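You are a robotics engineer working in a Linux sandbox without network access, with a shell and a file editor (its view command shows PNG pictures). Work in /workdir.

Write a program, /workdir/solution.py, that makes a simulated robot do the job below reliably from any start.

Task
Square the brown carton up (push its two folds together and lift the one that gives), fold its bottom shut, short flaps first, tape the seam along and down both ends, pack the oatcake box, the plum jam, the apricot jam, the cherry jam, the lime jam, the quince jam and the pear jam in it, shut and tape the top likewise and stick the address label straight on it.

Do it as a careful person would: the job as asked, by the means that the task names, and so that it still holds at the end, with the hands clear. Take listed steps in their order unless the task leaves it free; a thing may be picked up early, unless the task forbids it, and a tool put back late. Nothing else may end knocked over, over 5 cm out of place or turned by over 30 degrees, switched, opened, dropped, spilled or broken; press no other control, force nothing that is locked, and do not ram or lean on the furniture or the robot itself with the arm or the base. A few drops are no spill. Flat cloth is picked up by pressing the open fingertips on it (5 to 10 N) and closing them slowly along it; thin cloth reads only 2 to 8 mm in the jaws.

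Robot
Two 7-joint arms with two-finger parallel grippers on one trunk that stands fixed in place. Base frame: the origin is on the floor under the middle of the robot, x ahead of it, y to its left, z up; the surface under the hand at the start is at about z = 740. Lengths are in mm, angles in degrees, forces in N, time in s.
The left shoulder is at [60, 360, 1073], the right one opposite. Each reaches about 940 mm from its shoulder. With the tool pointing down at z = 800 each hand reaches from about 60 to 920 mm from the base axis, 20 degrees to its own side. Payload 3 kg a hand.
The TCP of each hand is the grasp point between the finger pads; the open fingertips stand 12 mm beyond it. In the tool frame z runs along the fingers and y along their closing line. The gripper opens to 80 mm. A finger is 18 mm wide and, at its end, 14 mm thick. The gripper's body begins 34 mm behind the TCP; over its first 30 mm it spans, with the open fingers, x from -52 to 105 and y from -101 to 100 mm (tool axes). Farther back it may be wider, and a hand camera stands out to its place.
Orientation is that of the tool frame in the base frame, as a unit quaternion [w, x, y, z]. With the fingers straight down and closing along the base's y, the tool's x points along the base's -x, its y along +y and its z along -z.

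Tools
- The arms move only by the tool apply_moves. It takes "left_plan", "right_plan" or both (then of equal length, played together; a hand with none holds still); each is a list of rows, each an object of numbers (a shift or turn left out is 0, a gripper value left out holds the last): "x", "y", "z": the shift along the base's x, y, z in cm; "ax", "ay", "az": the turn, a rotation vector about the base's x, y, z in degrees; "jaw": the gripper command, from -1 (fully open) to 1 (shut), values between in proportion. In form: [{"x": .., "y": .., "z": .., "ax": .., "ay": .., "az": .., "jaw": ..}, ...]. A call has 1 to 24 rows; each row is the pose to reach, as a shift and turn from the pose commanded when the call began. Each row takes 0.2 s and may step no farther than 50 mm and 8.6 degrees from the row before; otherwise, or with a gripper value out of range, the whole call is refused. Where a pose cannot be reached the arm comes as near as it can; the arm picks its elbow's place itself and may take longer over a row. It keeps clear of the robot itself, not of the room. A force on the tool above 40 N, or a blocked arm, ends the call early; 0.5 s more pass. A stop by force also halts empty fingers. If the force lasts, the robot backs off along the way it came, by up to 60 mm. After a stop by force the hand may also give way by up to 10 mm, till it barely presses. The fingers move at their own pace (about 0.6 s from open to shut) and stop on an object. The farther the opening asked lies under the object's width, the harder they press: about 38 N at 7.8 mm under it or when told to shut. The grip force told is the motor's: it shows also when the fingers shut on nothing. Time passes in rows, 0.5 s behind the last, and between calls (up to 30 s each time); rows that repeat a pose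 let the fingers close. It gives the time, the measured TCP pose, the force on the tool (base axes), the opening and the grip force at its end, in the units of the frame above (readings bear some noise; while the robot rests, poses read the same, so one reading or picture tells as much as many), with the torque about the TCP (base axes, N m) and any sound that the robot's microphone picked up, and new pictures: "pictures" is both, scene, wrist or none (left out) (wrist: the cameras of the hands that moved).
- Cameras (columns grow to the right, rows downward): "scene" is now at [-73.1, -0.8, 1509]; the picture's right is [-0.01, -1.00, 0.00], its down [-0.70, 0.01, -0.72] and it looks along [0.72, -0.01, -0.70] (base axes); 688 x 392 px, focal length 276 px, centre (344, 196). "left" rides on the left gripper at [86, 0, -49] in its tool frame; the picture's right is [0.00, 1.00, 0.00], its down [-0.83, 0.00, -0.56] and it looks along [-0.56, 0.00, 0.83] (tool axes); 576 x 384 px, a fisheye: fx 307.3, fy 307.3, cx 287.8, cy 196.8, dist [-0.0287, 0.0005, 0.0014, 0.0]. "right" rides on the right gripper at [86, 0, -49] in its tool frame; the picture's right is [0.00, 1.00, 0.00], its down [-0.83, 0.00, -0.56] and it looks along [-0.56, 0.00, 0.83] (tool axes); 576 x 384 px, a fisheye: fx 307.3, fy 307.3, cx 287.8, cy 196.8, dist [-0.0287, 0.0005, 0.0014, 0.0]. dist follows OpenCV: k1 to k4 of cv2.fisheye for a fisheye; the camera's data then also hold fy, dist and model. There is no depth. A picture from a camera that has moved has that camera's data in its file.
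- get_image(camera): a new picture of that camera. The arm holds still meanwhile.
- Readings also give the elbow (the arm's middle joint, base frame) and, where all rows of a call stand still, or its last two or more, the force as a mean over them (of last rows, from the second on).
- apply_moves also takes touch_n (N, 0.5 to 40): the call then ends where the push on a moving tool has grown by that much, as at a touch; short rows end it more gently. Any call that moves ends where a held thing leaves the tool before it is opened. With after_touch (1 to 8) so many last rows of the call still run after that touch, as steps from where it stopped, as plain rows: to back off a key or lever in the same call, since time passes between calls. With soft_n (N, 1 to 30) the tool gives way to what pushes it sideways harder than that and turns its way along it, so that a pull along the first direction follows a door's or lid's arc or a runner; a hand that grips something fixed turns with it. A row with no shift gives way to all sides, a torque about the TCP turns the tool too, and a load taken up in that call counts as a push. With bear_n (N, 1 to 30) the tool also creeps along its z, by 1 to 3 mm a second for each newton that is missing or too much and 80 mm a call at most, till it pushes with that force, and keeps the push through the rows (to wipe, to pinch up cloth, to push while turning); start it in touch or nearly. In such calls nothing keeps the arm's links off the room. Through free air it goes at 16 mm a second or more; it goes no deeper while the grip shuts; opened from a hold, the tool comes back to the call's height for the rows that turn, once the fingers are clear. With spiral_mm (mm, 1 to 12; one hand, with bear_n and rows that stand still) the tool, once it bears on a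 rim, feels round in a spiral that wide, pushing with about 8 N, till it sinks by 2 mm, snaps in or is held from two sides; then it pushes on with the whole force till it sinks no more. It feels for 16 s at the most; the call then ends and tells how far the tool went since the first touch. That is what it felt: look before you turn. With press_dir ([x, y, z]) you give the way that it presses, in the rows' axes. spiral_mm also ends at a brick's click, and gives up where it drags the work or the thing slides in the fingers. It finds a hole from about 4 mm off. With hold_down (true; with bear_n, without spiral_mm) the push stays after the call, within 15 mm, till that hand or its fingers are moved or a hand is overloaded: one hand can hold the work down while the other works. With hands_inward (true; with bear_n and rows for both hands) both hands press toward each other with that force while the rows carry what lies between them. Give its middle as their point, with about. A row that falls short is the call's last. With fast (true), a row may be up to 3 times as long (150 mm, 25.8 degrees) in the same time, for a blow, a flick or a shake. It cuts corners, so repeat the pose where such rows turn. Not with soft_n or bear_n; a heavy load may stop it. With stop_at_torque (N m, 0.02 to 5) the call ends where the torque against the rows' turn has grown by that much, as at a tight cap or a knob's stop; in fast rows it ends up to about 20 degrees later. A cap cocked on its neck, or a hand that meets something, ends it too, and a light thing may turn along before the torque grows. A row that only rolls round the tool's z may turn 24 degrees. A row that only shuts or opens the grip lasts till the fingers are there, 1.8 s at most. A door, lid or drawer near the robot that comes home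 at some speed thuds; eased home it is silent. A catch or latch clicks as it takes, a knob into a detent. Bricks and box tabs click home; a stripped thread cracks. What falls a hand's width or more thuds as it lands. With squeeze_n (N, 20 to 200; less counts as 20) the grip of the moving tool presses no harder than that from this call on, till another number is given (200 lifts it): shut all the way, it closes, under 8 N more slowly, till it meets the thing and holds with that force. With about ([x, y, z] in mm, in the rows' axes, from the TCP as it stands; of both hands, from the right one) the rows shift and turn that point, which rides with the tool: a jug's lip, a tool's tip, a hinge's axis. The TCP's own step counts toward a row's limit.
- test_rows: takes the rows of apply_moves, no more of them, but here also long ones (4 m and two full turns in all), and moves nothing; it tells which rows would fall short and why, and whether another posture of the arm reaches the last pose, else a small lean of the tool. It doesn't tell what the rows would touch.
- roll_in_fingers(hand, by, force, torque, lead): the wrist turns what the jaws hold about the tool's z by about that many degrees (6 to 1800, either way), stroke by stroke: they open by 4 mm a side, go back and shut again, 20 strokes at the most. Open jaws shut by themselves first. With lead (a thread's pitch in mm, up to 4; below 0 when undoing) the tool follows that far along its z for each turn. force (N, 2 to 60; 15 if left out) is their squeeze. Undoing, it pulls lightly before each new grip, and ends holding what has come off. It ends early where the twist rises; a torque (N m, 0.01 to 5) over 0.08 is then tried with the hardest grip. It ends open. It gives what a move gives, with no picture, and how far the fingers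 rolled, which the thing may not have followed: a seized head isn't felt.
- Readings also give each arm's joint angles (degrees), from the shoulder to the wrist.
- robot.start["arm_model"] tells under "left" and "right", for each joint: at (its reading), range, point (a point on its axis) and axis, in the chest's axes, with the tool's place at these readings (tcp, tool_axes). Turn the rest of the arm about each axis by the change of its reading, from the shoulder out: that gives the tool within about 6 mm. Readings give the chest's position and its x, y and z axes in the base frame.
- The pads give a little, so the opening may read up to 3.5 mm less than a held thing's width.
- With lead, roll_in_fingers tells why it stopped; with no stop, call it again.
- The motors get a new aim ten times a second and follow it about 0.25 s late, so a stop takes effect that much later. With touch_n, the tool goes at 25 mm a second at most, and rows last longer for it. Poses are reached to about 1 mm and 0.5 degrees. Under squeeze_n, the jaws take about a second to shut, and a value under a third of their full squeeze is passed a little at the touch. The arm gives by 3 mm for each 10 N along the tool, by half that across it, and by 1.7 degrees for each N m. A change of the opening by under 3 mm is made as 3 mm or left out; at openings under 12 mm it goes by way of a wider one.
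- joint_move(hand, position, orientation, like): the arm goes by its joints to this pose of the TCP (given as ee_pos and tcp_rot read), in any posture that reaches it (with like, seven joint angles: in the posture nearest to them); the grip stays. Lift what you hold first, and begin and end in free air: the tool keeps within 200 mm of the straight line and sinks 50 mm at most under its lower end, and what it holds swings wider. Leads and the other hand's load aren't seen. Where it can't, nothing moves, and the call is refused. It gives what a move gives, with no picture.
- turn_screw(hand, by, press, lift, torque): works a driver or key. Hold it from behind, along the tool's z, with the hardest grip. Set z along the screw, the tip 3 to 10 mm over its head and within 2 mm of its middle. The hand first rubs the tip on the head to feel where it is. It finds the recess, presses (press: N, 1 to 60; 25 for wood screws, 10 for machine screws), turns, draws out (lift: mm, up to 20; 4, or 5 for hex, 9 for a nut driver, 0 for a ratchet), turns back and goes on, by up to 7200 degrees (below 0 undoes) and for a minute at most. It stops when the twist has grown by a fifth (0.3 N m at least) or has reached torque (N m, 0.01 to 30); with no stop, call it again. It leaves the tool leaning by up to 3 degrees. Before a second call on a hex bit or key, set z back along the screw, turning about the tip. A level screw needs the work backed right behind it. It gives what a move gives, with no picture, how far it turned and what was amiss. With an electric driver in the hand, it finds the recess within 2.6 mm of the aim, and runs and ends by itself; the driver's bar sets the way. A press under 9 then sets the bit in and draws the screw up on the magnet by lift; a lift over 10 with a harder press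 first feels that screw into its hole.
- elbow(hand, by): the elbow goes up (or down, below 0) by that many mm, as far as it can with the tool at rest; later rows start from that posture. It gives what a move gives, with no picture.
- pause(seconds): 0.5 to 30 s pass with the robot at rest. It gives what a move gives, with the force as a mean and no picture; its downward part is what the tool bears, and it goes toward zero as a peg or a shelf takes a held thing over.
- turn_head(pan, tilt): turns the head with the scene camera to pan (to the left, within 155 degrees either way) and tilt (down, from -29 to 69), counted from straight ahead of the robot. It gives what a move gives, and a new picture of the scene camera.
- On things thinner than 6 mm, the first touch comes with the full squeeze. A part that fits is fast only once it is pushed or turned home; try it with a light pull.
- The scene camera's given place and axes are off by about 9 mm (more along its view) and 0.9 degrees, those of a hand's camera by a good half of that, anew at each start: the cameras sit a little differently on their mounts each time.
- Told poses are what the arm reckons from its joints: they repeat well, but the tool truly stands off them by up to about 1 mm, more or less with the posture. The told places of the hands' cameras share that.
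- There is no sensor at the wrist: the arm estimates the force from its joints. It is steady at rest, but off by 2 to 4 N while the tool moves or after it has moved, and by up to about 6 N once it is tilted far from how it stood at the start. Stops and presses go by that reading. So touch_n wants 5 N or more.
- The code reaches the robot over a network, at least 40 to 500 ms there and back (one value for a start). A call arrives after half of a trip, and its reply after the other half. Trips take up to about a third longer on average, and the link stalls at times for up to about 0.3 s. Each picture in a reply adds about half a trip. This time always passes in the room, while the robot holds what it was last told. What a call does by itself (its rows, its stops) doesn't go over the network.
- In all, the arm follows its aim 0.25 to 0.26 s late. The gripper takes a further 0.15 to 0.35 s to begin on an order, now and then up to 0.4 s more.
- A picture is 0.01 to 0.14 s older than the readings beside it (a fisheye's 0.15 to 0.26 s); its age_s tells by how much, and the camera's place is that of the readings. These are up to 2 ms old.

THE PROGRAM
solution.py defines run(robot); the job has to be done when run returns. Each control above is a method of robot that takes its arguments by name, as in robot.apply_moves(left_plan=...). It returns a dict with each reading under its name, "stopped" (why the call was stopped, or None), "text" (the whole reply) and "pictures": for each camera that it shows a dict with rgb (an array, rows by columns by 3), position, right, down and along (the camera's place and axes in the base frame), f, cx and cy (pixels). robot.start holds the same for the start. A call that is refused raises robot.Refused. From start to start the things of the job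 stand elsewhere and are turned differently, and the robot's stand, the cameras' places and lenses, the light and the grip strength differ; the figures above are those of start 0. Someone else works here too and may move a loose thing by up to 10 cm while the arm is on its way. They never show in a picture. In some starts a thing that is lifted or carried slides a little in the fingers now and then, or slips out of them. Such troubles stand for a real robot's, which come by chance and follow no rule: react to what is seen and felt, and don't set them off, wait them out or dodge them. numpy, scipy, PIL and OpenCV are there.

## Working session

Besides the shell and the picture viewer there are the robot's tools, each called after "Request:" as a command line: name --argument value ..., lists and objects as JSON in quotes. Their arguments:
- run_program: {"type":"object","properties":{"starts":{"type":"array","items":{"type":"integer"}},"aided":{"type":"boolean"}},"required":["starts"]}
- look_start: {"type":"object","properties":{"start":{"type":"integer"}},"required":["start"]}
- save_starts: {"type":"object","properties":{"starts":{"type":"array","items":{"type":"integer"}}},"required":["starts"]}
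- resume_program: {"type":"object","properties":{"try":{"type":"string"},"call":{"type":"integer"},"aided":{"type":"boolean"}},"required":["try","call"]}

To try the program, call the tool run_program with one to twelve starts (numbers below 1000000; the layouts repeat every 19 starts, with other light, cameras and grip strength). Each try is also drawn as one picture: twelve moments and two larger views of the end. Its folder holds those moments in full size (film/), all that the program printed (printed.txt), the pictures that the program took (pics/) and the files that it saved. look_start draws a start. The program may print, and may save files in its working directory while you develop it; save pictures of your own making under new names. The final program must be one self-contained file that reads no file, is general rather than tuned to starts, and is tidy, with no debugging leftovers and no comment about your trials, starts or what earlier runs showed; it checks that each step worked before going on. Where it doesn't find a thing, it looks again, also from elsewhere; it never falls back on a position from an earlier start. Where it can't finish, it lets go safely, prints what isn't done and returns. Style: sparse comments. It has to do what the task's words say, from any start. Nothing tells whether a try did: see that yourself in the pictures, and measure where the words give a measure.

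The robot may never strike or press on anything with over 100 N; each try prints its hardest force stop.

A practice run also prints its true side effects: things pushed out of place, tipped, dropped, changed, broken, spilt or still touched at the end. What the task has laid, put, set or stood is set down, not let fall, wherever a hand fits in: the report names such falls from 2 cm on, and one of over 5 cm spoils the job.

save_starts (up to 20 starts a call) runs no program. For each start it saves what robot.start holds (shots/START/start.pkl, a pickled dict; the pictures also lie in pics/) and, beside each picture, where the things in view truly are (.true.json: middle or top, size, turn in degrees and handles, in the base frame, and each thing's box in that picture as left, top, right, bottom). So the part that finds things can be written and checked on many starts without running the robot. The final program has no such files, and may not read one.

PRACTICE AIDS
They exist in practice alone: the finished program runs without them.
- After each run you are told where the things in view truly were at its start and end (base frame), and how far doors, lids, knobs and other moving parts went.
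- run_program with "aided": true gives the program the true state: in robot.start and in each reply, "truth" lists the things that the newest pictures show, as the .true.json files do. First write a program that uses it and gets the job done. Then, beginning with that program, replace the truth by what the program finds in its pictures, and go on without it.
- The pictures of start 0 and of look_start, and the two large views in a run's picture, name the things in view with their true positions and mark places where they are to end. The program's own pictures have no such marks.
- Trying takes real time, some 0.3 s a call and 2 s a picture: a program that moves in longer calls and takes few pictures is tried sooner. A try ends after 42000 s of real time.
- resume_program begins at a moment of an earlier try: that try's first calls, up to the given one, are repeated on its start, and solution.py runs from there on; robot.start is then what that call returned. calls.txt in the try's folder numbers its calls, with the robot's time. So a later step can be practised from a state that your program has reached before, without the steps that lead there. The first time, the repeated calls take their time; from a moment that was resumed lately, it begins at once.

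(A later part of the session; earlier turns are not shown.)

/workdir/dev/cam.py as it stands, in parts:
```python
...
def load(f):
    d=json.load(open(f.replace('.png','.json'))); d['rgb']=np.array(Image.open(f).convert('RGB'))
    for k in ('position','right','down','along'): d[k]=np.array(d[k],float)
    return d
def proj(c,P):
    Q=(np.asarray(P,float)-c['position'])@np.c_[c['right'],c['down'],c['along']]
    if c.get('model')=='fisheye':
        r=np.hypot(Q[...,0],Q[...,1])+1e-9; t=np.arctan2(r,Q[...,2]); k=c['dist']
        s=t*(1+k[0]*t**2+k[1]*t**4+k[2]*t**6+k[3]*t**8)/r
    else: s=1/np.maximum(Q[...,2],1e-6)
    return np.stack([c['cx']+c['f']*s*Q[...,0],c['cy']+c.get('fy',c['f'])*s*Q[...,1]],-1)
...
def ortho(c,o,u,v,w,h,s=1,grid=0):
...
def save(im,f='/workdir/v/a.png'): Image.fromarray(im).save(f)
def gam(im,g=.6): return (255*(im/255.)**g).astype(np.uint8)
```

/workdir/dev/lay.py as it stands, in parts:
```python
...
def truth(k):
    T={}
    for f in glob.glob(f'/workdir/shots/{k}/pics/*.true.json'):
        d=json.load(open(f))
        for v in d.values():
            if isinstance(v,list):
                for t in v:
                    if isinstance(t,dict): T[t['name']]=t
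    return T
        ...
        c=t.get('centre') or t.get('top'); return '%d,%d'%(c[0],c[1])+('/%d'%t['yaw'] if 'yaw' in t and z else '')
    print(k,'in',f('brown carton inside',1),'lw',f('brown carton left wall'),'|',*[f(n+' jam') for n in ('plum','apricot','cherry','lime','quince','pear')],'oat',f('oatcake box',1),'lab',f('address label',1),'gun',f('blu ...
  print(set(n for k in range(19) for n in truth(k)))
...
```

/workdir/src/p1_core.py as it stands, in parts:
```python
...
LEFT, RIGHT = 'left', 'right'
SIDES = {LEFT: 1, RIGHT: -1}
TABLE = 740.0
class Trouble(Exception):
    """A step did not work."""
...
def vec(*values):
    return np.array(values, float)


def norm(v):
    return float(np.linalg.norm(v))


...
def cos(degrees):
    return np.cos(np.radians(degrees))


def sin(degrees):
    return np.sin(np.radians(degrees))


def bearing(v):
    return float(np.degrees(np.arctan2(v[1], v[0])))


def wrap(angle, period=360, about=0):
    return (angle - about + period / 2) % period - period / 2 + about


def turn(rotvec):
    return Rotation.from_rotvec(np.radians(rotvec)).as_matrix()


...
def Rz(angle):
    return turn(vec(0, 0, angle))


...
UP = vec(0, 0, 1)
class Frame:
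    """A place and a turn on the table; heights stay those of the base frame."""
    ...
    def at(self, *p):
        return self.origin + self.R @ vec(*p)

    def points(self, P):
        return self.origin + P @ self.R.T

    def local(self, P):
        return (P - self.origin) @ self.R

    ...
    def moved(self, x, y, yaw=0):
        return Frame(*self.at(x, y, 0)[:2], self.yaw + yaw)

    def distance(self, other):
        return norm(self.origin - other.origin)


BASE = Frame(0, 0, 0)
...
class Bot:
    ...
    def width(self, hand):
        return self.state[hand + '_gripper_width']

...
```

View /workdir/v/a.png

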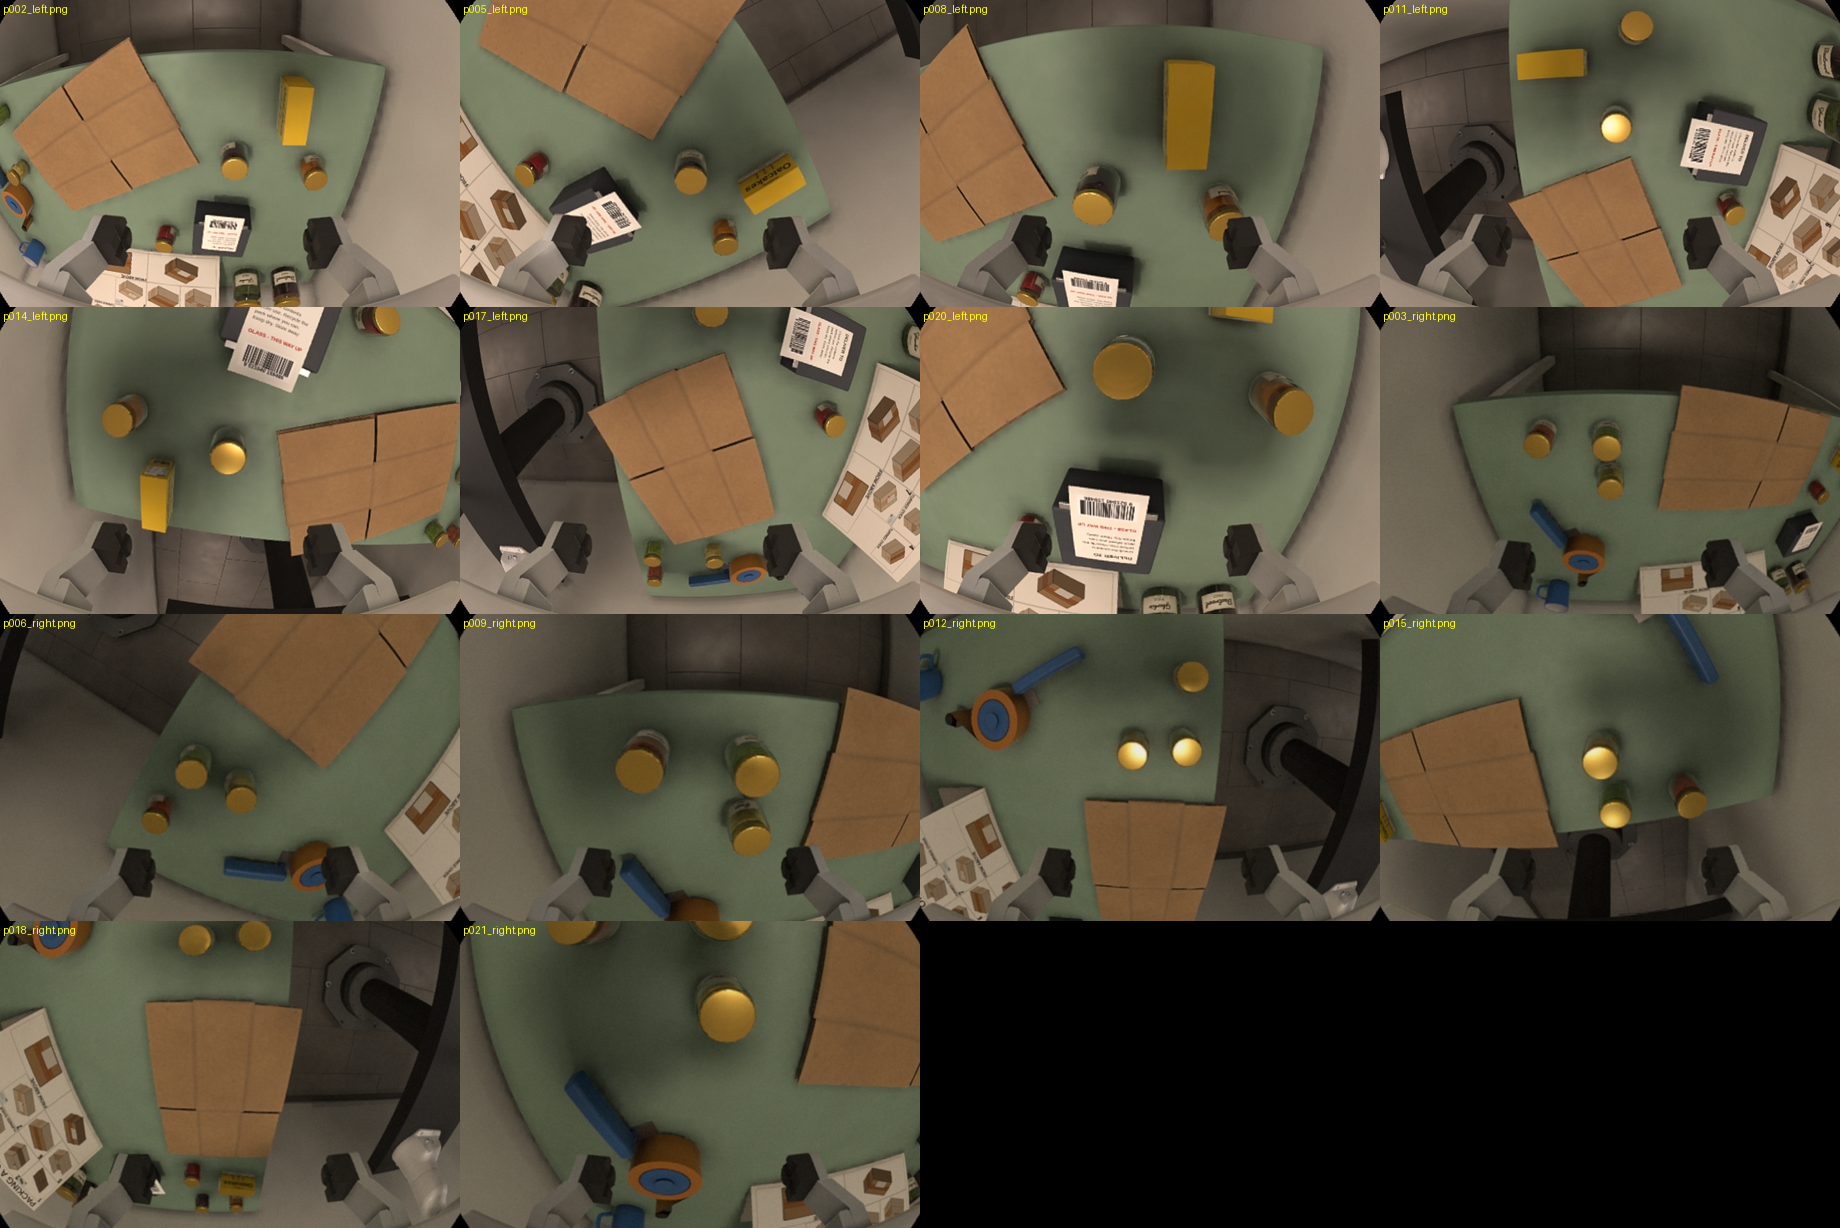

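```bash
cd /workdir/dev; cat > data.py <<'E'
import json,sys,glob,numpy as np,cv2
from PIL import Image
def log(run): return [json.loads(l) for l in open(f'/workdir/runs/{run}/log.jsonl')]
def pics(run,tag=None):
    out=[]
    for r in log(run):
        if r['call']=='get_image' and (tag is None or r['tag'].startswith(tag)):
            p=dict(r['pic']); p['rgb']=np.array(Image.open(f"/workdir/runs/{run}/{r['file']}").convert('RGB')); p['rec']=r; p['hand']=r['camera']
            p['truth']={t['name']:t for t in r.get('truth') or []}
            for k in ('position','right','down','along'): p[k]=np.array(p[k],float)
            out.append(p)
    return out
E
cat > t1.py <<'E'
from cam import *
from data import *
P=pics('065_start0'); R=[p for p in P if p['hand']=='right']
def fr(c,o,yaw,z,x0,x1,y0,y1,s,g):
    u=np.array([np.cos(np.radians(yaw)),np.sin(np.radians(yaw)),0]); v=np.array([u[1],-u[0],0])
    im=gam(ortho(c,np.array([*o,z])+u*x0-v*y1,u,v,x1-x0,y1-y0,s),.6)
    for x in range(x0,x1,g): im[:,int((x-x0)*s)]=im[:,int((x-x0)*s)]//2+100; cv2.putText(im,str(x),(int((x-x0)*s)+1,10),0,.35,(255,255,0))
    for y in range(y1,y0,-g): im[int((y1-y)*s)]=im[int((y1-y)*s)]//2+100; cv2.putText(im,str(y),(0,int((y1-y)*s)+10),0,.35,(255,255,0))
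    return im
ims=[fr(R[i],(745,-404),10,z,-80,280,-60,120,2.2,20) for i,z in ((3,785),(3,796),(4,785),(6,785),(6,796),(5,790))]
save(np.vstack([np.hstack(ims[i:i+2]) for i in (0,2,4)]))
E
python3 t1.py
```

```text
(no output)
```

View /workdir/v/a.png

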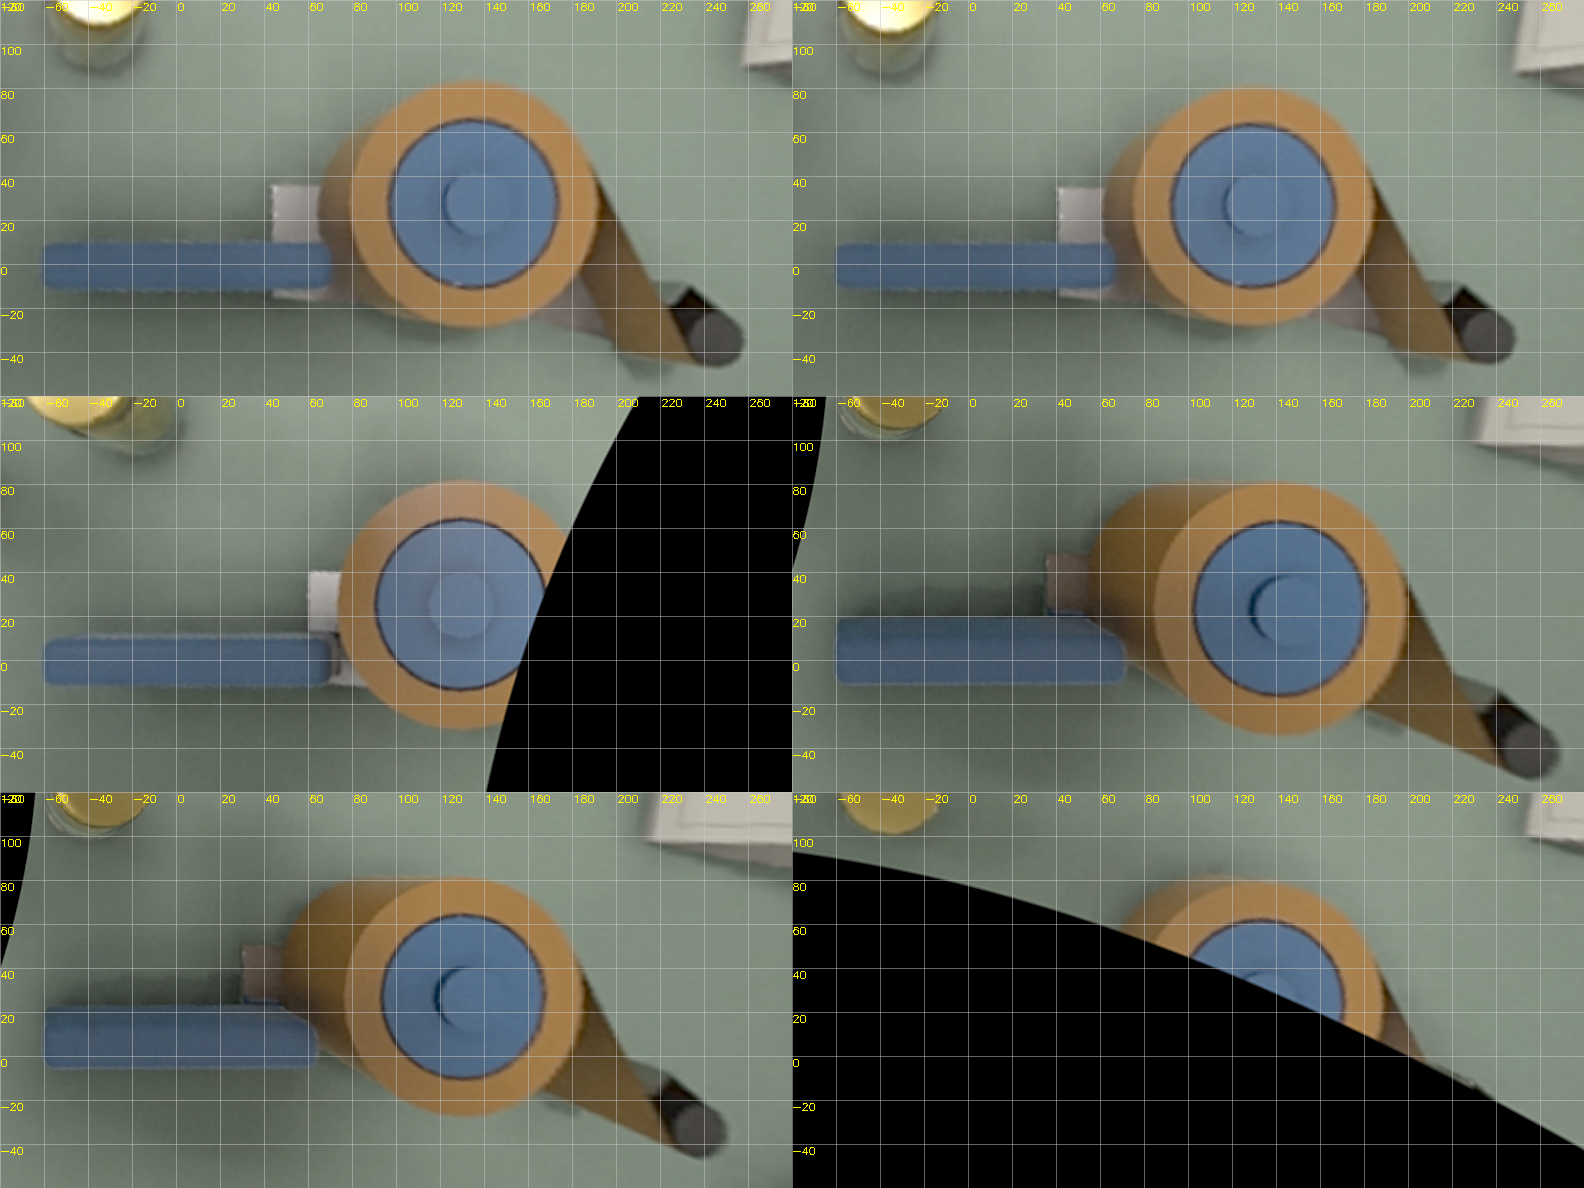

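```bash
cd /workdir/dev; cat > t1.py <<'E'
from cam import *
from lay import truth
import glob,os
out={}
def patch(c,P):
    u=proj(c,np.array(P,float))
    if not(20<u[0]<556 and 5<u[1]<255): return None
    return cv2.getRectSubPix(c['rgb'].astype(np.float32),(3,3),tuple(map(float,u))).reshape(-1,3).mean(0)
def ab(v): v=v+3; return np.array([np.log(v[...,0]/v[...,1]),np.log(v[...,2]/v[...,1]),np.log(v[...,1])])
for k in sorted(map(int,os.listdir('/workdir/shots'))):
  T=truth(k)
  for h in ('left','right'):
    c=load(f'/workdir/shots/{k}/pics/000_{h}.png'); im=cv2.blur(c['rgb'].astype(np.float32),(5,5))[:280].reshape(-1,3); im=im[im[:,1]>30]
    F=ab(im).T; m=F[:,0]<np.percentile(F[:,0],25); g=np.median(F[m],0); out.setdefault('table',[]).append(g)
    for n,t in T.items():
        if 'centre' not in t: continue
        p=np.array(t['centre']); 
        if 'jam' in n: key='lid'; p[2]=804
        elif 'oat' in n: key='oat'; p[2]=800
        elif n=='brown carton left wall': key='carton'; p[2]=751
        elif 'gun' in n: key='handle'; p=np.array(t['handles'][0]); p[2]=784
        elif n=='address label': key='label'; p=p+np.array([np.cos(np.radians(t['yaw']+90)),np.sin(np.radians(t['yaw']+90)),0])*-9
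        else: continue
        v=patch(c,p)
        if v is not None: out.setdefault(key,[]).append(ab(v)-g)
    if k%19!=5:
      v=patch(c,(600,(760 if h=='left' else -700),740))
      if v is not None: out.setdefault('wall',[]).append(ab(v)-g)
      v=patch(c,(700,0,0))
np.set_printoptions(precision=2,suppress=True,linewidth=200)
for k,v in out.items():
    v=np.array(v); print(k,len(v),*[n+str(np.percentile(v[:,i],[0,5,25,50,75,95,100])) for i,n in enumerate('abL')])
E
python3 t1.py
```

```text
table 50 a[-0.23 -0.16 -0.14 -0.11 -0.09 -0.05 -0.04] b[-0.3  -0.28 -0.25 -0.22 -0.18 -0.13 -0.11] L[4.37 4.51 4.61 4.71 4.79 4.94 5.  ]
oat 17 a[0.32 0.33 0.34 0.35 0.35 0.36 0.37] b[-1.26 -1.23 -1.2  -1.16 -1.13 -1.1  -1.1 ] L[-0.08 -0.04  0.26  0.3   0.31  0.37  0.38]
lid 135 a[0.04 0.34 0.36 0.37 0.37 0.38 0.38] b[-0.73 -0.7  -0.67 -0.65 -0.64 -0.59 -0.09] L[-0.28 -0.23 -0.16 -0.06  0.01  0.17  0.93]
label 9 a[0.16 0.17 0.18 0.2  0.23 0.26 0.28] b[0.1  0.1  0.11 0.12 0.13 0.13 0.13] L[0.39 0.42 0.53 0.58 0.6  0.64 0.64]
carton 38 a[0.35 0.37 0.38 0.38 0.39 0.39 0.4 ] b[-0.2  -0.2  -0.19 -0.19 -0.18 -0.18 -0.17] L[-0.12 -0.09 -0.06 -0.03 -0.    0.03  0.07]
wall 20 a[0.11 0.13 0.15 0.16 0.16 0.17 0.17] b[0.08 0.08 0.09 0.09 0.1  0.1  0.1 ] L[0.   0.03 0.07 0.1  0.12 0.16 0.29]
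handle 2 a[-0.28 -0.28 -0.28 -0.27 -0.27 -0.26 -0.26] b[0.53 0.53 0.53 0.53 0.54 0.54 0.54] L[-0.33 -0.33 -0.32 -0.32 -0.32 -0.32 -0.32]
```

```bash
cd /workdir/src; cat > p2_view.py <<'E'
# ---------------------------------------------------------------- cameras

def ramp(value, zero, one):
    return np.clip((value - zero) / (one - zero), 0, 1)


def log_colours(rgb):
    """Redness and blueness against green, and brightness."""
    r, g, b = np.log(cv2.GaussianBlur(rgb, (0, 0), .7) + 3).transpose(2, 0, 1)
    return np.dstack([r - g, b - g, g])


def table_colour(picture):
    """The largest greenish surface in a picture; all colours are judged against it."""
    colours = log_colours(cv2.blur(np.asarray(picture['rgb'], np.float32), (5, 5))).reshape(-1, 3)
    colours = colours[colours[:, 2] > 3.8]
    green = np.median(colours[colours[:, 0] < np.percentile(colours[:, 0], 8)], 0)
    for _ in range(4):
        green = np.median(colours[(abs(colours - green)[:, :2] < .05).all(1)], 0)
    return green


COLOURS = {
    'green': lambda r, b, light: ramp(abs(r), .11, .06) * ramp(b, .12, .06) * ramp(light, -1.5, -1.2),
    'gold': lambda r, b, light: np.maximum(ramp(r, .14, .26) * ramp(b, -.3, -.42) * ramp(b, -1.05, -.9),
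                                           ramp(light, .45, .6) * ramp(b - r, -.08, -.2)),
    'yellow': lambda r, b, light: ramp(r, .1, .22) * ramp(b, -.75, -.98),
    'brown': lambda r, b, light: ramp(r - b / 2, .2, .36) * ramp(b, -.95, -.75),
    'blue': lambda r, b, light: ramp(b - r / 2, .22, .42),
    'white': lambda r, b, light: ramp(light, -.05, .25) * ramp(b, -.02, .05) * ramp(r, .03, .1),
}


class View:
    """A picture with its camera; mount is the camera's true shift and turn from its told place."""

    def __init__(self, picture, green, mount):
        self.rgb = np.asarray(picture['rgb'], np.float32)
        self.colours = (log_colours(self.rgb) - green).astype(np.float32)
        self.fields = {}
        self.focal = vec(picture['f'], picture.get('fy', picture['f']))
        self.centre = vec(picture['cx'], picture['cy'])
        self.dist = picture['dist'] if picture.get('model') == 'fisheye' else None
        self.told = vec(*picture['position']), Rotation.from_matrix(
            np.c_[picture['right'], picture['down'], picture['along']]).as_matrix()
        self.seat(mount)
        self.clear = np.ones(self.rgb.shape[:2], np.float32)
        if self.dist is not None:
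            v, u = np.indices(self.clear.shape)
            off = abs(u - self.centre[0])
            self.clear[(v > self.centre[1] + 58) & (off > 75) | (np.hypot(off, v - self.centre[1]) > 310)] = 0

    def seat(self, mount):
        self.position = self.told[0] + self.told[1] @ mount[:3]
        self.axes = self.told[1] @ turn(mount[3:])

    def bend(self, t):
        return 1 + sum(k * t ** (2 * i + 2) for i, k in enumerate(self.dist))

    def project(self, P):
        Q = (P - self.position) @ self.axes
        if self.dist is None:
            return self.centre + self.focal * Q[..., :2] / np.maximum(Q[..., 2:], 1e-6)
        r = np.hypot(Q[..., :1], Q[..., 1:2]) + 1e-9
        t = np.arctan2(r, Q[..., 2:])
        return self.centre + self.focal * Q[..., :2] * t * self.bend(np.minimum(t, 1.4)) / r

    def field(self, colour):
        if colour not in self.fields:
            self.fields[colour] = COLOURS[colour](*self.colours.transpose(2, 0, 1)).astype(np.float32)
        return self.fields[colour]

    def edges(self, pixels, outward, colour, reach):
        """Where a colour ends along these lines in the picture, and how clearly."""
        steps = np.arange(-reach - 4, reach + 4.1, .5)
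        lines = pixels[:, None] + outward[:, None] * steps[:, None]
        profile = sample(self.field(colour), lines)
        drop = cv2.filter2D(profile, -1, vec(*[1] * 6, 0, 0, 0, *[-1] * 6)[None] / 6) - abs(steps) / reach / 12
        drop[:, abs(steps) > reach] = -1
        rough = drop.argmax(1)
        rows = np.arange(len(pixels))
        change = np.linalg.norm(np.gradient(cv2.blur(sample(self.rgb, lines), (3, 1)), axis=1), axis=2)
        weights = change ** 3 * np.exp(-((steps - steps[rough, None]) / 2) ** 2) + 1e-9
        found = pixels + outward * ((weights @ steps) / weights.sum(1))[:, None]
        return found, drop[rows, rough] * sample(self.clear, found[None])[0]


def sample(image, pixels):
    pixels = pixels.astype(np.float32)
    return cv2.remap(image, pixels[..., 0], pixels[..., 1], cv2.INTER_LINEAR)


def overhead(views, colour, frame, xs, ys, z):
    """A map of one colour at one height, the mean of all views, and where it is seen at all."""
    P = frame.points(np.dstack([*np.meshgrid(xs, ys), np.full((len(ys), len(xs)), z)]))
    total, seen = 0, 0
    for view in views:
        pixels, rays = view.project(P), view.position - P
        weight = sample(view.clear, pixels) * ramp(rays[..., 2] / np.linalg.norm(rays, axis=2), .3, .9) ** 2
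        total, seen = total + weight * sample(view.field(colour), pixels), seen + weight
    return (total / np.maximum(seen, 1e-3)).astype(np.float32), seen > 1e-3


def normals(view, P, along, out):
    """The picture's unit directions across an edge, pointing to the side of out."""
    pixels = view.project(P)
    across = (view.project(P + along) - pixels) @ np.array([[0, 1], [-1, 0]])
    across *= np.sign(((view.project(P + out) - pixels) * across).sum(1, keepdims=True))
    return pixels, across / (np.linalg.norm(across, axis=1, keepdims=True) + 1e-9)


# ---------------------------------------------------------------- things on the table

def disc(x, y, z, radius):
    N = np.array([vec(cos(a), sin(a), 0) for a in range(0, 360, 10)])
    return vec(x, y, z) + radius * N, N


def oblong(x, y, z, length, width, trim=5):
    P, N = [], []
    for angle, half, side in ((0, length, width), (90, width, length), (180, length, width), (270, width, length)):
        for t in np.linspace(trim - side / 2, side / 2 - trim, max(3, min(24, int(side / 5)))):
            P.append(vec(x, y, z) + Rz(angle) @ vec(half / 2, t, 0))
            N.append(Rz(angle)[:, 0])
    return np.array(P), np.array(N)


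class Kind:
    """How a thing looks from above (rims of one colour) and the room it takes.

    A rim that is not flat counts only where it faces away from the camera.
    A block is (x, y, half length, half width, corner radius, top)."""

    def __init__(self, name, colour, rims, flat, yaws, blocks):
        self.name, self.colour, self.rims, self.yaws, self.blocks = name, colour, rims, yaws, blocks
        self.P, self.N = (np.concatenate(parts) for parts in zip(*rims))
        self.flat = np.concatenate([np.full(len(rim[0]), f) for rim, f in zip(rims, flat)])
        self.top = self.P[:, 2].mean()

    def stencil(self, yaw, cell):
        half = int(np.linalg.norm(self.P[:, :2], axis=1).max() / cell) + 6
        mask = np.zeros((2 * half + 1,) * 2, np.uint8)
        for P, _ in self.rims:
            cv2.fillPoly(mask, [np.int32(((P @ Rz(yaw).T)[:, :2] / cell + half) * 16)], 1, shift=4)
        inner = cv2.erode(mask, np.ones((3, 3)))
        ring = cv2.dilate(mask, np.ones((9, 9))) - cv2.dilate(mask, np.ones((3, 3)))
        return (inner / inner.sum() - ring / ring.sum()).astype(np.float32)

    def search(self, views, frame, length, width, count=1, cell=3):
        """The best places for it in an oblong round a frame, as (score, frame)."""
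        xs, ys = np.arange(-length / 2, length / 2, cell), np.arange(-width / 2, width / 2, cell)
        plan, _ = overhead(views, self.colour, frame, xs, ys, self.top)
        scores = np.array([cv2.filter2D(plan, -1, self.stencil(yaw, cell), borderType=cv2.BORDER_CONSTANT)
                           for yaw in self.yaws])
        found = []
        for _ in range(count):
            k, j, i = np.unravel_index(scores.argmax(), scores.shape)
            found.append((float(scores[k, j, i]), frame.moved(xs[i], ys[j], self.yaws[k])))
            scores[:, np.hypot(*np.meshgrid(xs - xs[i], ys - ys[j])) < 42] = -1
        return found

    def sightings(self, view, frame, reach):
        """Rim points with the pixels where they are seen, and how many were looked for."""
        P, N = frame.points(self.P), self.N @ frame.R.T
        pixels, outward = normals(view, P, np.cross(UP, N), N)
        rays = P - view.position
        rays /= np.linalg.norm(rays, axis=1, keepdims=True)
        due = (self.flat | ((rays * N).sum(1) > -.05)) & (rays[:, 2] < -.45) & (sample(view.clear, pixels[None])[0] > .9)
        found, strength = view.edges(pixels, outward, self.colour, reach)
        good = due & (strength > .4)
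        return (self.P[good], found[good], outward[good]), int(due.sum())

    def fit(self, views, frame, reaches=(8, 4, 3)):
        """Moves a frame onto the rims in the pictures. Gives it, or None where they don't match."""
        for reach in reaches:
            seen, due = zip(*(self.sightings(view, frame, reach) for view in views))
            if sum(len(s[0]) for s in seen) < 8:
                return None
            result = least_squares(
                lambda x: np.concatenate([misses(view, frame.moved(*x), *s) for view, s in zip(views, seen)]),
                np.zeros(3 if len(self.yaws) > 1 else 2), loss='cauchy', f_scale=reach / 4)
            frame = frame.moved(*result.x)
        return frame if (abs(result.fun) < 1.8).sum() > .5 * sum(due) else None


def misses(view, frame, P, found, outward):
    return ((view.project(frame.points(P)) - found) * outward).sum(1)


JAR_TOP, BOX_TOP, LABEL_TOP = TABLE + 64, TABLE + 60, TABLE + 75
JAR = Kind('jar', 'gold', [disc(0, 0, JAR_TOP, 24)], [False], [0], [(0, 0, 0, 0, 25, JAR_TOP)])
BOX = Kind('oatcake box', 'yellow', [oblong(0, 0, BOX_TOP, 100, 40)], [False], range(-90, 90, 5),
           [(0, 0, 50, 20, 0, BOX_TOP)])
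LABEL = Kind('label', 'white', [oblong(0, 0, LABEL_TOP, 114, 76)], [True], range(-90, 90, 5),
             [(26, 0, 59, 60, 0, LABEL_TOP)])
GUN = Kind('tape gun', 'blue', [oblong(-46, 0, TABLE + 43, 128, 21, 8), disc(79, 26, TABLE + 54, 37)], [False, True],
           range(-180, 180, 5),
           [(-46, 0, 64, 11, 0, TABLE + 45), (79, 26, 0, 0, 55, TABLE + 58), (155, -25, 30, 10, 12, TABLE + 55)])
FLAT = Kind('flat carton', 'brown', [oblong(0, 0, TABLE + 9, 268, 410)], [False], range(-60, 60, 2),
            [(0, 0, 136, 205, 0, TABLE + 14)])


class Thing:
    def __init__(self, kind, frame):
        self.kind, self.frame = kind, frame


def find_table(views):
    """The frame at the middle of the table's near edge, with x into the table, and its half width."""
    xs, ys = np.arange(-200, 1500, 5), np.arange(-1300, 1300, 5)
    plan, _ = overhead(views, 'green', BASE, xs, ys, TABLE)
    mask = cv2.morphologyEx(np.uint8(cv2.blur(plan, (3, 3)) > .5), cv2.MORPH_OPEN, np.ones((7, 7)))
    _, parts, stats, _ = cv2.connectedComponentsWithStats(mask)
    j, i = np.nonzero((stats[:, cv2.CC_STAT_AREA] > 1500)[parts] & (mask > 0))
    if not len(i):
        raise Trouble('no table in sight')
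    P = np.c_[xs[i], ys[j], 0 * i]
    rect = cv2.minAreaRect(np.float32(P[:, :2]))
    frame = Frame(0, 0, wrap(rect[2], 90, about=bearing(rect[0])))
    low, high = frame.local(P).min(0), frame.local(P).max(0)
    return frame.moved(low[0], (low[1] + high[1]) / 2), (high[1] - low[1]) / 2


def calibrate(views, jars):
    """Finds how each hand's camera sits on its mount from the jars' lids, seen from all sides."""
    hands = list(views)
    spread = np.tile(vec(4, 4, 4, .4, .4, .4), len(hands))
    x = np.r_[0 * spread, np.ravel([(f.x, f.y) for f in jars])]

    def place(x):
        for hand, mount in zip(hands, x[:len(spread)].reshape(-1, 6)):
            for view in views[hand]:
                view.seat(mount)
        return [Frame(*xy, 0) for xy in x[len(spread):].reshape(-1, 2)]

    def residuals(x):
        frames = place(x)
        return np.concatenate([x[:len(spread)] / spread] + [misses(view, frames[k], *s) for view, k, s in seen])

    seen = []
    for view in sum(views.values(), []):
        for k, rough in enumerate(jars):
            score, frame = JAR.search([view], rough, 96, 96)[0]
            frame = JAR.fit([view], frame) if score > .5 and frame.distance(rough) < 22 else None
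            if frame is not None:
                seen.append((view, k, JAR.sightings(view, frame, 3)[0]))
    for scale in (5, .7):
        x = least_squares(residuals, x, loss='cauchy', f_scale=scale, x_scale='jac').x
    place(x)
    return dict(zip(hands, x[:len(spread)].reshape(-1, 6)))


E
cd ../dev; cat > lib.py <<'E'
import glob
for _f in sorted(glob.glob('/workdir/src/p[0-9]_*.py')): exec(compile(open(_f).read(),_f,'exec'))
from data import *
import pickle,time,os
np.set_printoptions(precision=1,suppress=True,linewidth=220)
def save(im,f='/workdir/v/a.png'): Image.fromarray(np.uint8(im)).save(f)
def trueframes(T):
    o={}
    for n,t in T.items():
        if n.endswith(' jam') or n=='oatcake box': o[n]=Frame(*t['centre'][:2],t['yaw'])
        elif n=='address label': o[n]=Frame(*t['centre'][:2],t['yaw']+90)
        elif n=='blue tape gun': o[n]=Frame(*t['handles'][0][:2],t['yaw']).moved(50,0)
        elif n=='brown carton': o[n]=Frame(*t['centre'][:2],t['yaw']+90).moved(0,-85)
    return o
def err(f,t,period=360): return 'None' if f is None else str(vec(*t.local(f.origin)[:2],wrap(f.yaw-t.yaw,period)))
E
cat > t1.py <<'E'
from lib import *
for k in sorted(map(int,os.listdir('/workdir/shots'))):
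    S=pickle.load(open(f'/workdir/shots/{k}/start.pkl','rb')); V=[View(p,table_colour(p),np.zeros(6)) for p in S['pictures'].values()]
    f,w=find_table(V); print(k,'%.0f %.0f %.1f w%.0f'%(f.x,f.y,f.yaw,w),end=' | ')
print()
for run in ('065_start0','065_start11','065_start13'):
    P=pics(run); T=trueframes({n:t for p in P for n,t in p['truth'].items()}); t0=time.time()
    G={h:table_colour([p for p in P if p['hand']==h][0]) for h in SIDES}
    V={h:[View(p,G[h],np.zeros(6)) for p in P if p['hand']==h][:5] for h in SIDES}; al=V[LEFT]+V[RIGHT]
    tb,w=find_table(al); mid=tb.moved(230,0)
    J=JAR.search(al,mid,560,1200,8); print(run,[round(s,2) for s,f in J])
    M=calibrate(V,[f for s,f in J[:6]]); print([m.round(2).tolist() for m in M.values()],time.time()-t0)
    tb,w=find_table(al);print(' table',tb.x,tb.y,tb.yaw,w)
    for s,f in J[:6]:
        n=min(T,key=lambda n:T[n].distance(f)); t=Frame(T[n].x,T[n].y,0); print(' ',n,err(JAR.fit(al,Frame(f.x,f.y,0)),t),*[err(g,t)[:-4] for g in (JAR.fit([v],Frame(f.x,f.y,0)) for h in SIDES for v in [View(p,G[h],M[h]) for p in P if p['hand']==h]) if g])
    for K,n,per in ((BOX,'oatcake box',180),(LABEL,'address label',180),(GUN,'blue tape gun',360),(FLAT,'brown carton',180)):
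        s,f=K.search(al,mid,760,1200)[0]; print(' ',n,round(s,2),err(f,T[n],per),err(K.fit(al,f),T[n],per),*[err(g,T[n],per) for g in (K.fit([v],f) for v in al) if g])
    print(time.time()-t0)
E
python3 t1.py
```

```text
0 528 -13 -0.6 w597 | 1 525 10 0.0 w625 | 2 510 -18 0.0 w592 | 3 523 1 -0.8 w610 | 4 521 17 -0.4 w609 | 5 435 266 46.0 w599 | 6 515 -7 -0.0 w608 | 7 492 -7 -0.3 w593 | 8 521 86 -0.9 w602 | 9 521 -7 -0.4 w606 | 10 525 20 0.0 w605 | 11 565 87 0.0 w588 | 12 525 -10 -0.0 w610 | 13 490 75 0.0 w590 | 14 490 30 -0.0 w595 | 15 565 33 -0.5 w600 | 16 520 -20 -0.0 w600 | 17 520 50 -0.0 w610 | 18 530 -25 -0.0 w605 | 19 515 -17 -0.0 w602 | 24 441 263 46.2 w583 | 30 565 115 -0.0 w610 | 43 435 280 46.5 w598 | 1005 516 42 -0.4 w606 | 20013 525 -2 0.0 w598 | 
065_start0 [0.99, 0.97, 0.94, 0.9, 0.89, 0.88, 0.52, 0.45]
[[5.47, -1.09, -9.42, 0.61, -0.67, 1.38], [-6.68, -3.09, -9.09, -0.5, 0.96, 0.07]] 1.3557062149047852
 table 515.8440415590803 -12.146792550013647 -1.7357025146484297 606.9940958304501
  quince jam [-3.2 -5.6  0. ] [-3.4 -3.1   [-3.3 -6.    [-2.9 -5.8  
  lime jam [-3.9 -1.3  0. ] [-11.3   2.1    [-4.1 -1.    [-4.2 -1.6   [-3.5 -1.    [-3.5 -2.6   [-6.2 -1.2  
  pear jam [-1.8  0.   0. ] [-10.3  -0.9    [-1.6  1.    [-2.  -0.4   [2.5 3.2  [-1.4 -1.9   [-1.8  0.5   [ 0.7 -6.1   [-6.5 -0.9  
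  cherry jam [3.  3.7 0. ] [2.4 3.3  [2.6 4.3  [4.6 2.8 
  plum jam [ 2.  -1.3  0. ] [ 1.7 -2.2   [ 2.  -1.1   [ 3.4 -1.8   [2.5 0.2  [ 1.8 -1.3   [2.1 4.3 
  apricot jam [-4.1  3.9  0. ] [-4.6  4.4   [-3.6  4.3   [-3.8  2.7   [-3.1  4.3   [-7.4  2.5   [2.5 6.2  [-9.1  9.9  
  oatcake box 0.91 [-2.9  1.7 -2. ] [-2.6  0.9 -1.3] [-0.9 -0.  -1.7] [ 0.7  0.9 -1.3] [-2.3  0.1 -1.4] [-4.4  2.4 -1.4] [-356.3   47.7   -5.7]
  address label 0.87 [ 3.  -4.5  0. ] [ 1.3 -4.1 -1.8] [ 1.3 -3.8 -1.8] [ 1.6 -1.  -1.1] [ 3.1 -4.  -1.7] [ 1.3 -5.  -1.7]
  blue tape gun 0.88 [ 8.4 -2.7  0. ] [ 5.6 -2.7  1. ] [ 7.4 -1.4  0.8] [ 6.1 -5.4  0.1] [12.5 -3.2  0.6] [ 4.7 -2.8  1.1] [ 4.5 -2.5  1.3]
  brown carton 0.83 [-4.  -0.5  0. ] None [-5.5 -6.7 -0.6] [-3.8 -0.3 -0. ] [-12.3   2.5  -2.4] [ -7.  -20.1  -1.1] [ 8.4 19.8  1. ] [7.8 1.3 1.6] [-9.8 11.3 -0.5] [2.2 2.6 1. ]
4.613788604736328
065_start11 [0.97, 0.93, 0.9, 0.89, 0.85, 0.79, 0.57, 0.55]
[[3.56, -2.17, -15.39, -0.02, -0.34, 0.76], [-5.02, -2.27, -15.68, 0.2, 0.01, 0.06]] 1.2920708656311035
 table 575.0 84.99999999999999 3.552713678800501e-15 610.0
  plum jam [6.8 2.4 0. ] [7.7 2.   [7.6 5.2  [10.8  2.8   [6.7 3.1  [6.4 1.8  [3.2 9.1 
  apricot jam [2.8 5.2 0. ] [2.5 4.8  [3.  5.1  [3.5 5.9  [2.2 5.1  [-4.5 11.3  
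  cherry jam [ 2.6 -1.7  0. ] [ 2.  -2.6   [ 2.3 -1.4   [ 2.7 -1.3   [ 3.  -2.1   [6.6 4.1  [-1.7 -0.7   [ 4.4 11.8  
  quince jam [-0.6 -0.8  0. ] [-1.1 -1.    [-0.4 -0.8   [-0.1 -1.2   [-2.7 -0.9  
  lime jam [-1.6  1.   0. ] [-12.1 -10.1    [-1.3  1.2   [-2.   0.5   [-0.2  3.4   [-0.8 -0.4   [-3.2  0.7   [-0.5 -4.5   [-7.4  0.4  
  pear jam [ 0.3 -0.2  0. ] [-8.  -9.9   [1.2 0.3  [ 0.2 -0.3   [-0.3 -0.9   [0.5 0.3  [-0.4 -3.    [-3.6  1.   
  oatcake box 0.89 [ 0.6  1.7 -1. ] [ 0.2  0.9 -1.4] [ 1.3  2.1 -1.6] [-2.4  5.  -1.7] [ 3.2 -0.3 -2. ] [ 0.   2.9 -1.5] [-3.9  1.  -1.4]
  address label 0.89 [ 8.1 -9.4 -1. ] None [ 6.5 -6.3 -1.1] [ 11.2 -11.6  -2.4] [  3.8 -10.2  -1.1]
  blue tape gun 0.88 [ 9.2 -2.9 -2. ] [ 7.8 -3.4  0.5] [11.9 -6.   0.5] [  8.2 -10.   -0.4] [20.4 -7.8 -0.3] [ 6.9 -2.7  0.6] [ 0.7 -3.5  0.2]
  brown carton 0.73 [-1.7  2.3  1. ] None [  0.9 -12.5  -0.6] [ 1.2 -1.4 -0.1] [  0.  -27.4  -0.8] [12.3 15.3  1.1] [8.6 3.  1.1] [ 6.8 20.5  0.5] [-10.9  12.3  -0.5]
4.402879953384399
065_start13 [0.97, 0.96, 0.83, 0.63, 0.62, 0.57, 0.4, 0.37]
[[7.73, 9.5, -19.09, 0.28, 0.01, -0.05], [-4.28, -0.33, -7.8, -0.24, 0.79, 0.13]] 1.1385467052459717
 table 520.0 85.00000000000006 -6.217248937900877e-15 610.0
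  quince jam [-3.  -0.9  0. ] [ -3.6 -11.3    [-3.2 -0.    [-3.1 -1.1   [-2.9 -0.7   [-2.4 -2.7   [-6.  -1.9  
  lime jam [-3.5  2.8  0. ] [-2.7 -9.9   [-3.3  2.9   [-3.6  2.4   [-2.7  7.9   [-3.4  1.8   [-5.4  4.    [-1.  -5.9  
  pear jam [1.9 2.5 0. ] [  4.7 -24.1    [  1.7 -10.2    [1.9 3.5  [1.8 1.6  [1.2 1.1  [2.7 3.6  [ 1.4 -5.5   [-2.5  4.2  
  apricot jam [2.8 7.5 0. ] [3.1 6.2  [3.2 8.6  [2.3 7.7  [2.8 7.5  [-2.4 11.   
  cherry jam [13.5 -8.   0. ] [13.4 -6.9   [9.8 2.9 
  plum jam [1.5 1.3 0. ] [1.4 0.7  [1.3 1.7  [ 5.7 -3.6   [0.3 4.1  [2.3 0.6  [ 2.6 10.    [-4.6 -0.3   [-1.7 13.9  
  oatcake box 0.92 [-4.   4.5  0. ] [0.5 5.  0.2] [0.7 4.8 0.3] [-4.5  6.5  0.5] [2.1 4.3 0.2] [-4.7  5.7  0.4]
  address label 0.82 [11.2 -0.9 -2. ] [ 6.5 -0.4 -1. ] [ 7.2  0.6 -0.6] [15.8 -0.7 -0.6] [ 6.3 -3.4 -0.7]
  blue tape gun 0.85 [ 7.4 -0.4 -3. ] [ 7.7 -2.   0.9] [ 9.  -0.5  0.6] [ 7.4 -4.7 -0.1] [14.9 -2.6  0.2] [ 6.4 -2.4  0.8] [ 7.4 -1.7  1.2]
  brown carton 0.79 [-1.   3.4  1. ] None [-11.9 -23.   -0.6] [ 3.1 -2.4  0.8] [-15.5  -6.3  -0.8] [-16.  -20.8   0.4] [22.3 16.   3.5] [11.8 22.6  2.5] [10.4  4.3  0.5]
4.620065689086914
```

```bash
cd /workdir/dev; cat > t2.py <<'E'
from lib import *
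ims=[]
for run in ('065_start0','065_start11','065_start13'):
    P=pics(run); T=trueframes({n:t for p in P for n,t in p['truth'].items()})
    for h in SIDES:
        Q=[p for p in P if p['hand']==h]; G=table_colour(Q[0]); V=[View(p,G,np.zeros(6)) for p in Q]
        seen=[]
        for i,v in enumerate(V):
            for n,t in T.items():
                if 'jam' not in n: continue
                t=Frame(t.x,t.y,0); s,f=JAR.search([v],t,96,96)[0]
                f=JAR.fit([v],f) if s>.5 and f.distance(t)<22 else None
                if f: seen.append((v,t,JAR.sightings(v,f,3)[0],i,n))
        def res(x):
            for v in V: v.seat(x[:6]); v.focal=vec(307.3,307.3)*(1+x[6]/100)
            return np.concatenate([misses(v,t,s[0]*vec(1+x[7]/24,1+x[7]/24,1)+UP*x[8],s[1],s[2]) for v,t,s,_,_ in seen])
        for free in ([0,1,2,3,4,5],[0,1,2,3,4,5,7],[0,1,2,3,4,5,7,8],range(9)):
            free=list(free)
            def full(y): x=np.zeros(9); x[free]=y; return x
            r=least_squares(lambda y:res(full(y)),np.zeros(len(free)),loss='cauchy',x_scale='jac'); print(run,h,len(seen),full(r.x).round(2).tolist(),np.median(abs(r.fun)).round(2))
        if run[-1]=='0':
          for v,t,s,i,n in seen[:10]:
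            c=v.project(t.at(0,0,800)); k=4; o=c-30
            im=cv2.warpAffine(v.rgb,np.array([[k,0,-k*o[0]],[0,k,-k*o[1]]]),(240,240),flags=cv2.INTER_CUBIC)
            for u in s[1]: cv2.circle(im,tuple(np.int32((u-o)*k+.5)),1,(255,0,0),-1)
            for u in v.project(t.points(JAR.P)): cv2.circle(im,tuple(np.int32((u-o)*k+.5)),0,(0,0,255),-1)
            ims.append(np.clip(im,0,255))
save(np.vstack([np.hstack(ims[i:i+5]) for i in range(0,20,5)]))
E
python3 t2.py
```

```text
065_start0 left 17 [-0.82, -2.24, -6.48, 0.41, 0.25, -0.14, 0.0, 0.0, 0.0] 0.76
065_start0 left 17 [-0.33, -4.83, -3.46, 0.22, 0.18, -0.13, 0.0, -1.85, 0.0] 0.4
065_start0 left 17 [-0.24, -5.54, -2.08, 0.22, 0.16, -0.15, 0.0, -1.82, -1.56] 0.37
065_start0 left 17 [-0.55, -5.93, -3.85, 0.16, 0.2, -0.14, 0.5, -1.82, -1.72] 0.37
065_start0 right 17 [0.19, -0.16, -0.45, -0.27, -0.08, -0.02, 0.0, 0.0, 0.0] 0.82
065_start0 right 17 [-0.37, -2.53, 3.24, -0.37, -0.04, -0.08, 0.0, -1.91, 0.0] 0.37
065_start0 right 17 [-0.37, -2.71, 3.54, -0.37, -0.04, -0.08, 0.0, -1.9, -0.38] 0.36
065_start0 right 17 [-0.21, -2.56, 3.87, -0.37, -0.07, -0.09, -0.23, -1.91, 0.05] 0.38
065_start11 left 19 [-1.48, -0.8, -5.01, 0.09, 0.36, -0.44, 0.0, 0.0, 0.0] 0.8
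065_start11 left 19 [-0.68, -3.04, -2.27, -0.09, 0.22, -0.6, 0.0, -1.84, 0.0] 0.41
065_start11 left 19 [-0.61, -1.85, -4.34, -0.07, 0.21, -0.59, 0.0, -1.86, 2.29] 0.4
065_start11 left 19 [-0.86, -2.84, -4.84, -0.15, 0.24, -0.58, 0.5, -1.9, 1.07] 0.41
065_start11 right 16 [-6.58, 0.71, -10.69, 0.59, 0.27, -0.14, 0.0, 0.0, 0.0] 0.82
065_start11 right 16 [-6.35, -1.64, -7.78, 0.48, 0.24, -0.04, 0.0, -1.78, 0.0] 0.38
065_start11 right 16 [-6.31, -2.05, -6.81, 0.5, 0.23, -0.03, 0.0, -1.76, -1.21] 0.35
065_start11 right 16 [-7.27, -1.56, -2.8, 0.61, 0.38, 0.02, -0.93, -1.76, -1.57] 0.37
065_start13 left 15 [7.11, 10.92, -3.82, 0.35, 0.1, -0.15, 0.0, 0.0, 0.0] 0.76
065_start13 left 15 [6.51, 8.19, -2.3, 0.18, 0.17, -0.2, 0.0, -1.84, 0.0] 0.32
065_start13 left 15 [6.13, 11.66, -8.44, 0.19, 0.2, -0.14, 0.0, -2.05, 7.21] 0.33
065_start13 left 15 [6.06, 11.56, -8.8, 0.19, 0.21, -0.13, 0.12, -2.05, 7.1] 0.33
065_start13 right 18 [-3.49, 2.68, 1.14, 0.13, 0.61, 0.0, 0.0, 0.0, 0.0] 0.85
065_start13 right 18 [-1.8, -0.58, 5.23, -0.13, 0.37, 0.03, 0.0, -1.97, 0.0] 0.47
065_start13 right 18 [-1.82, -1.54, 7.02, -0.12, 0.38, 0.03, 0.0, -1.93, -2.18] 0.45
065_start13 right 18 [-1.69, -1.71, 8.66, -0.12, 0.36, 0.03, -0.43, -1.99, -2.41] 0.43
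```

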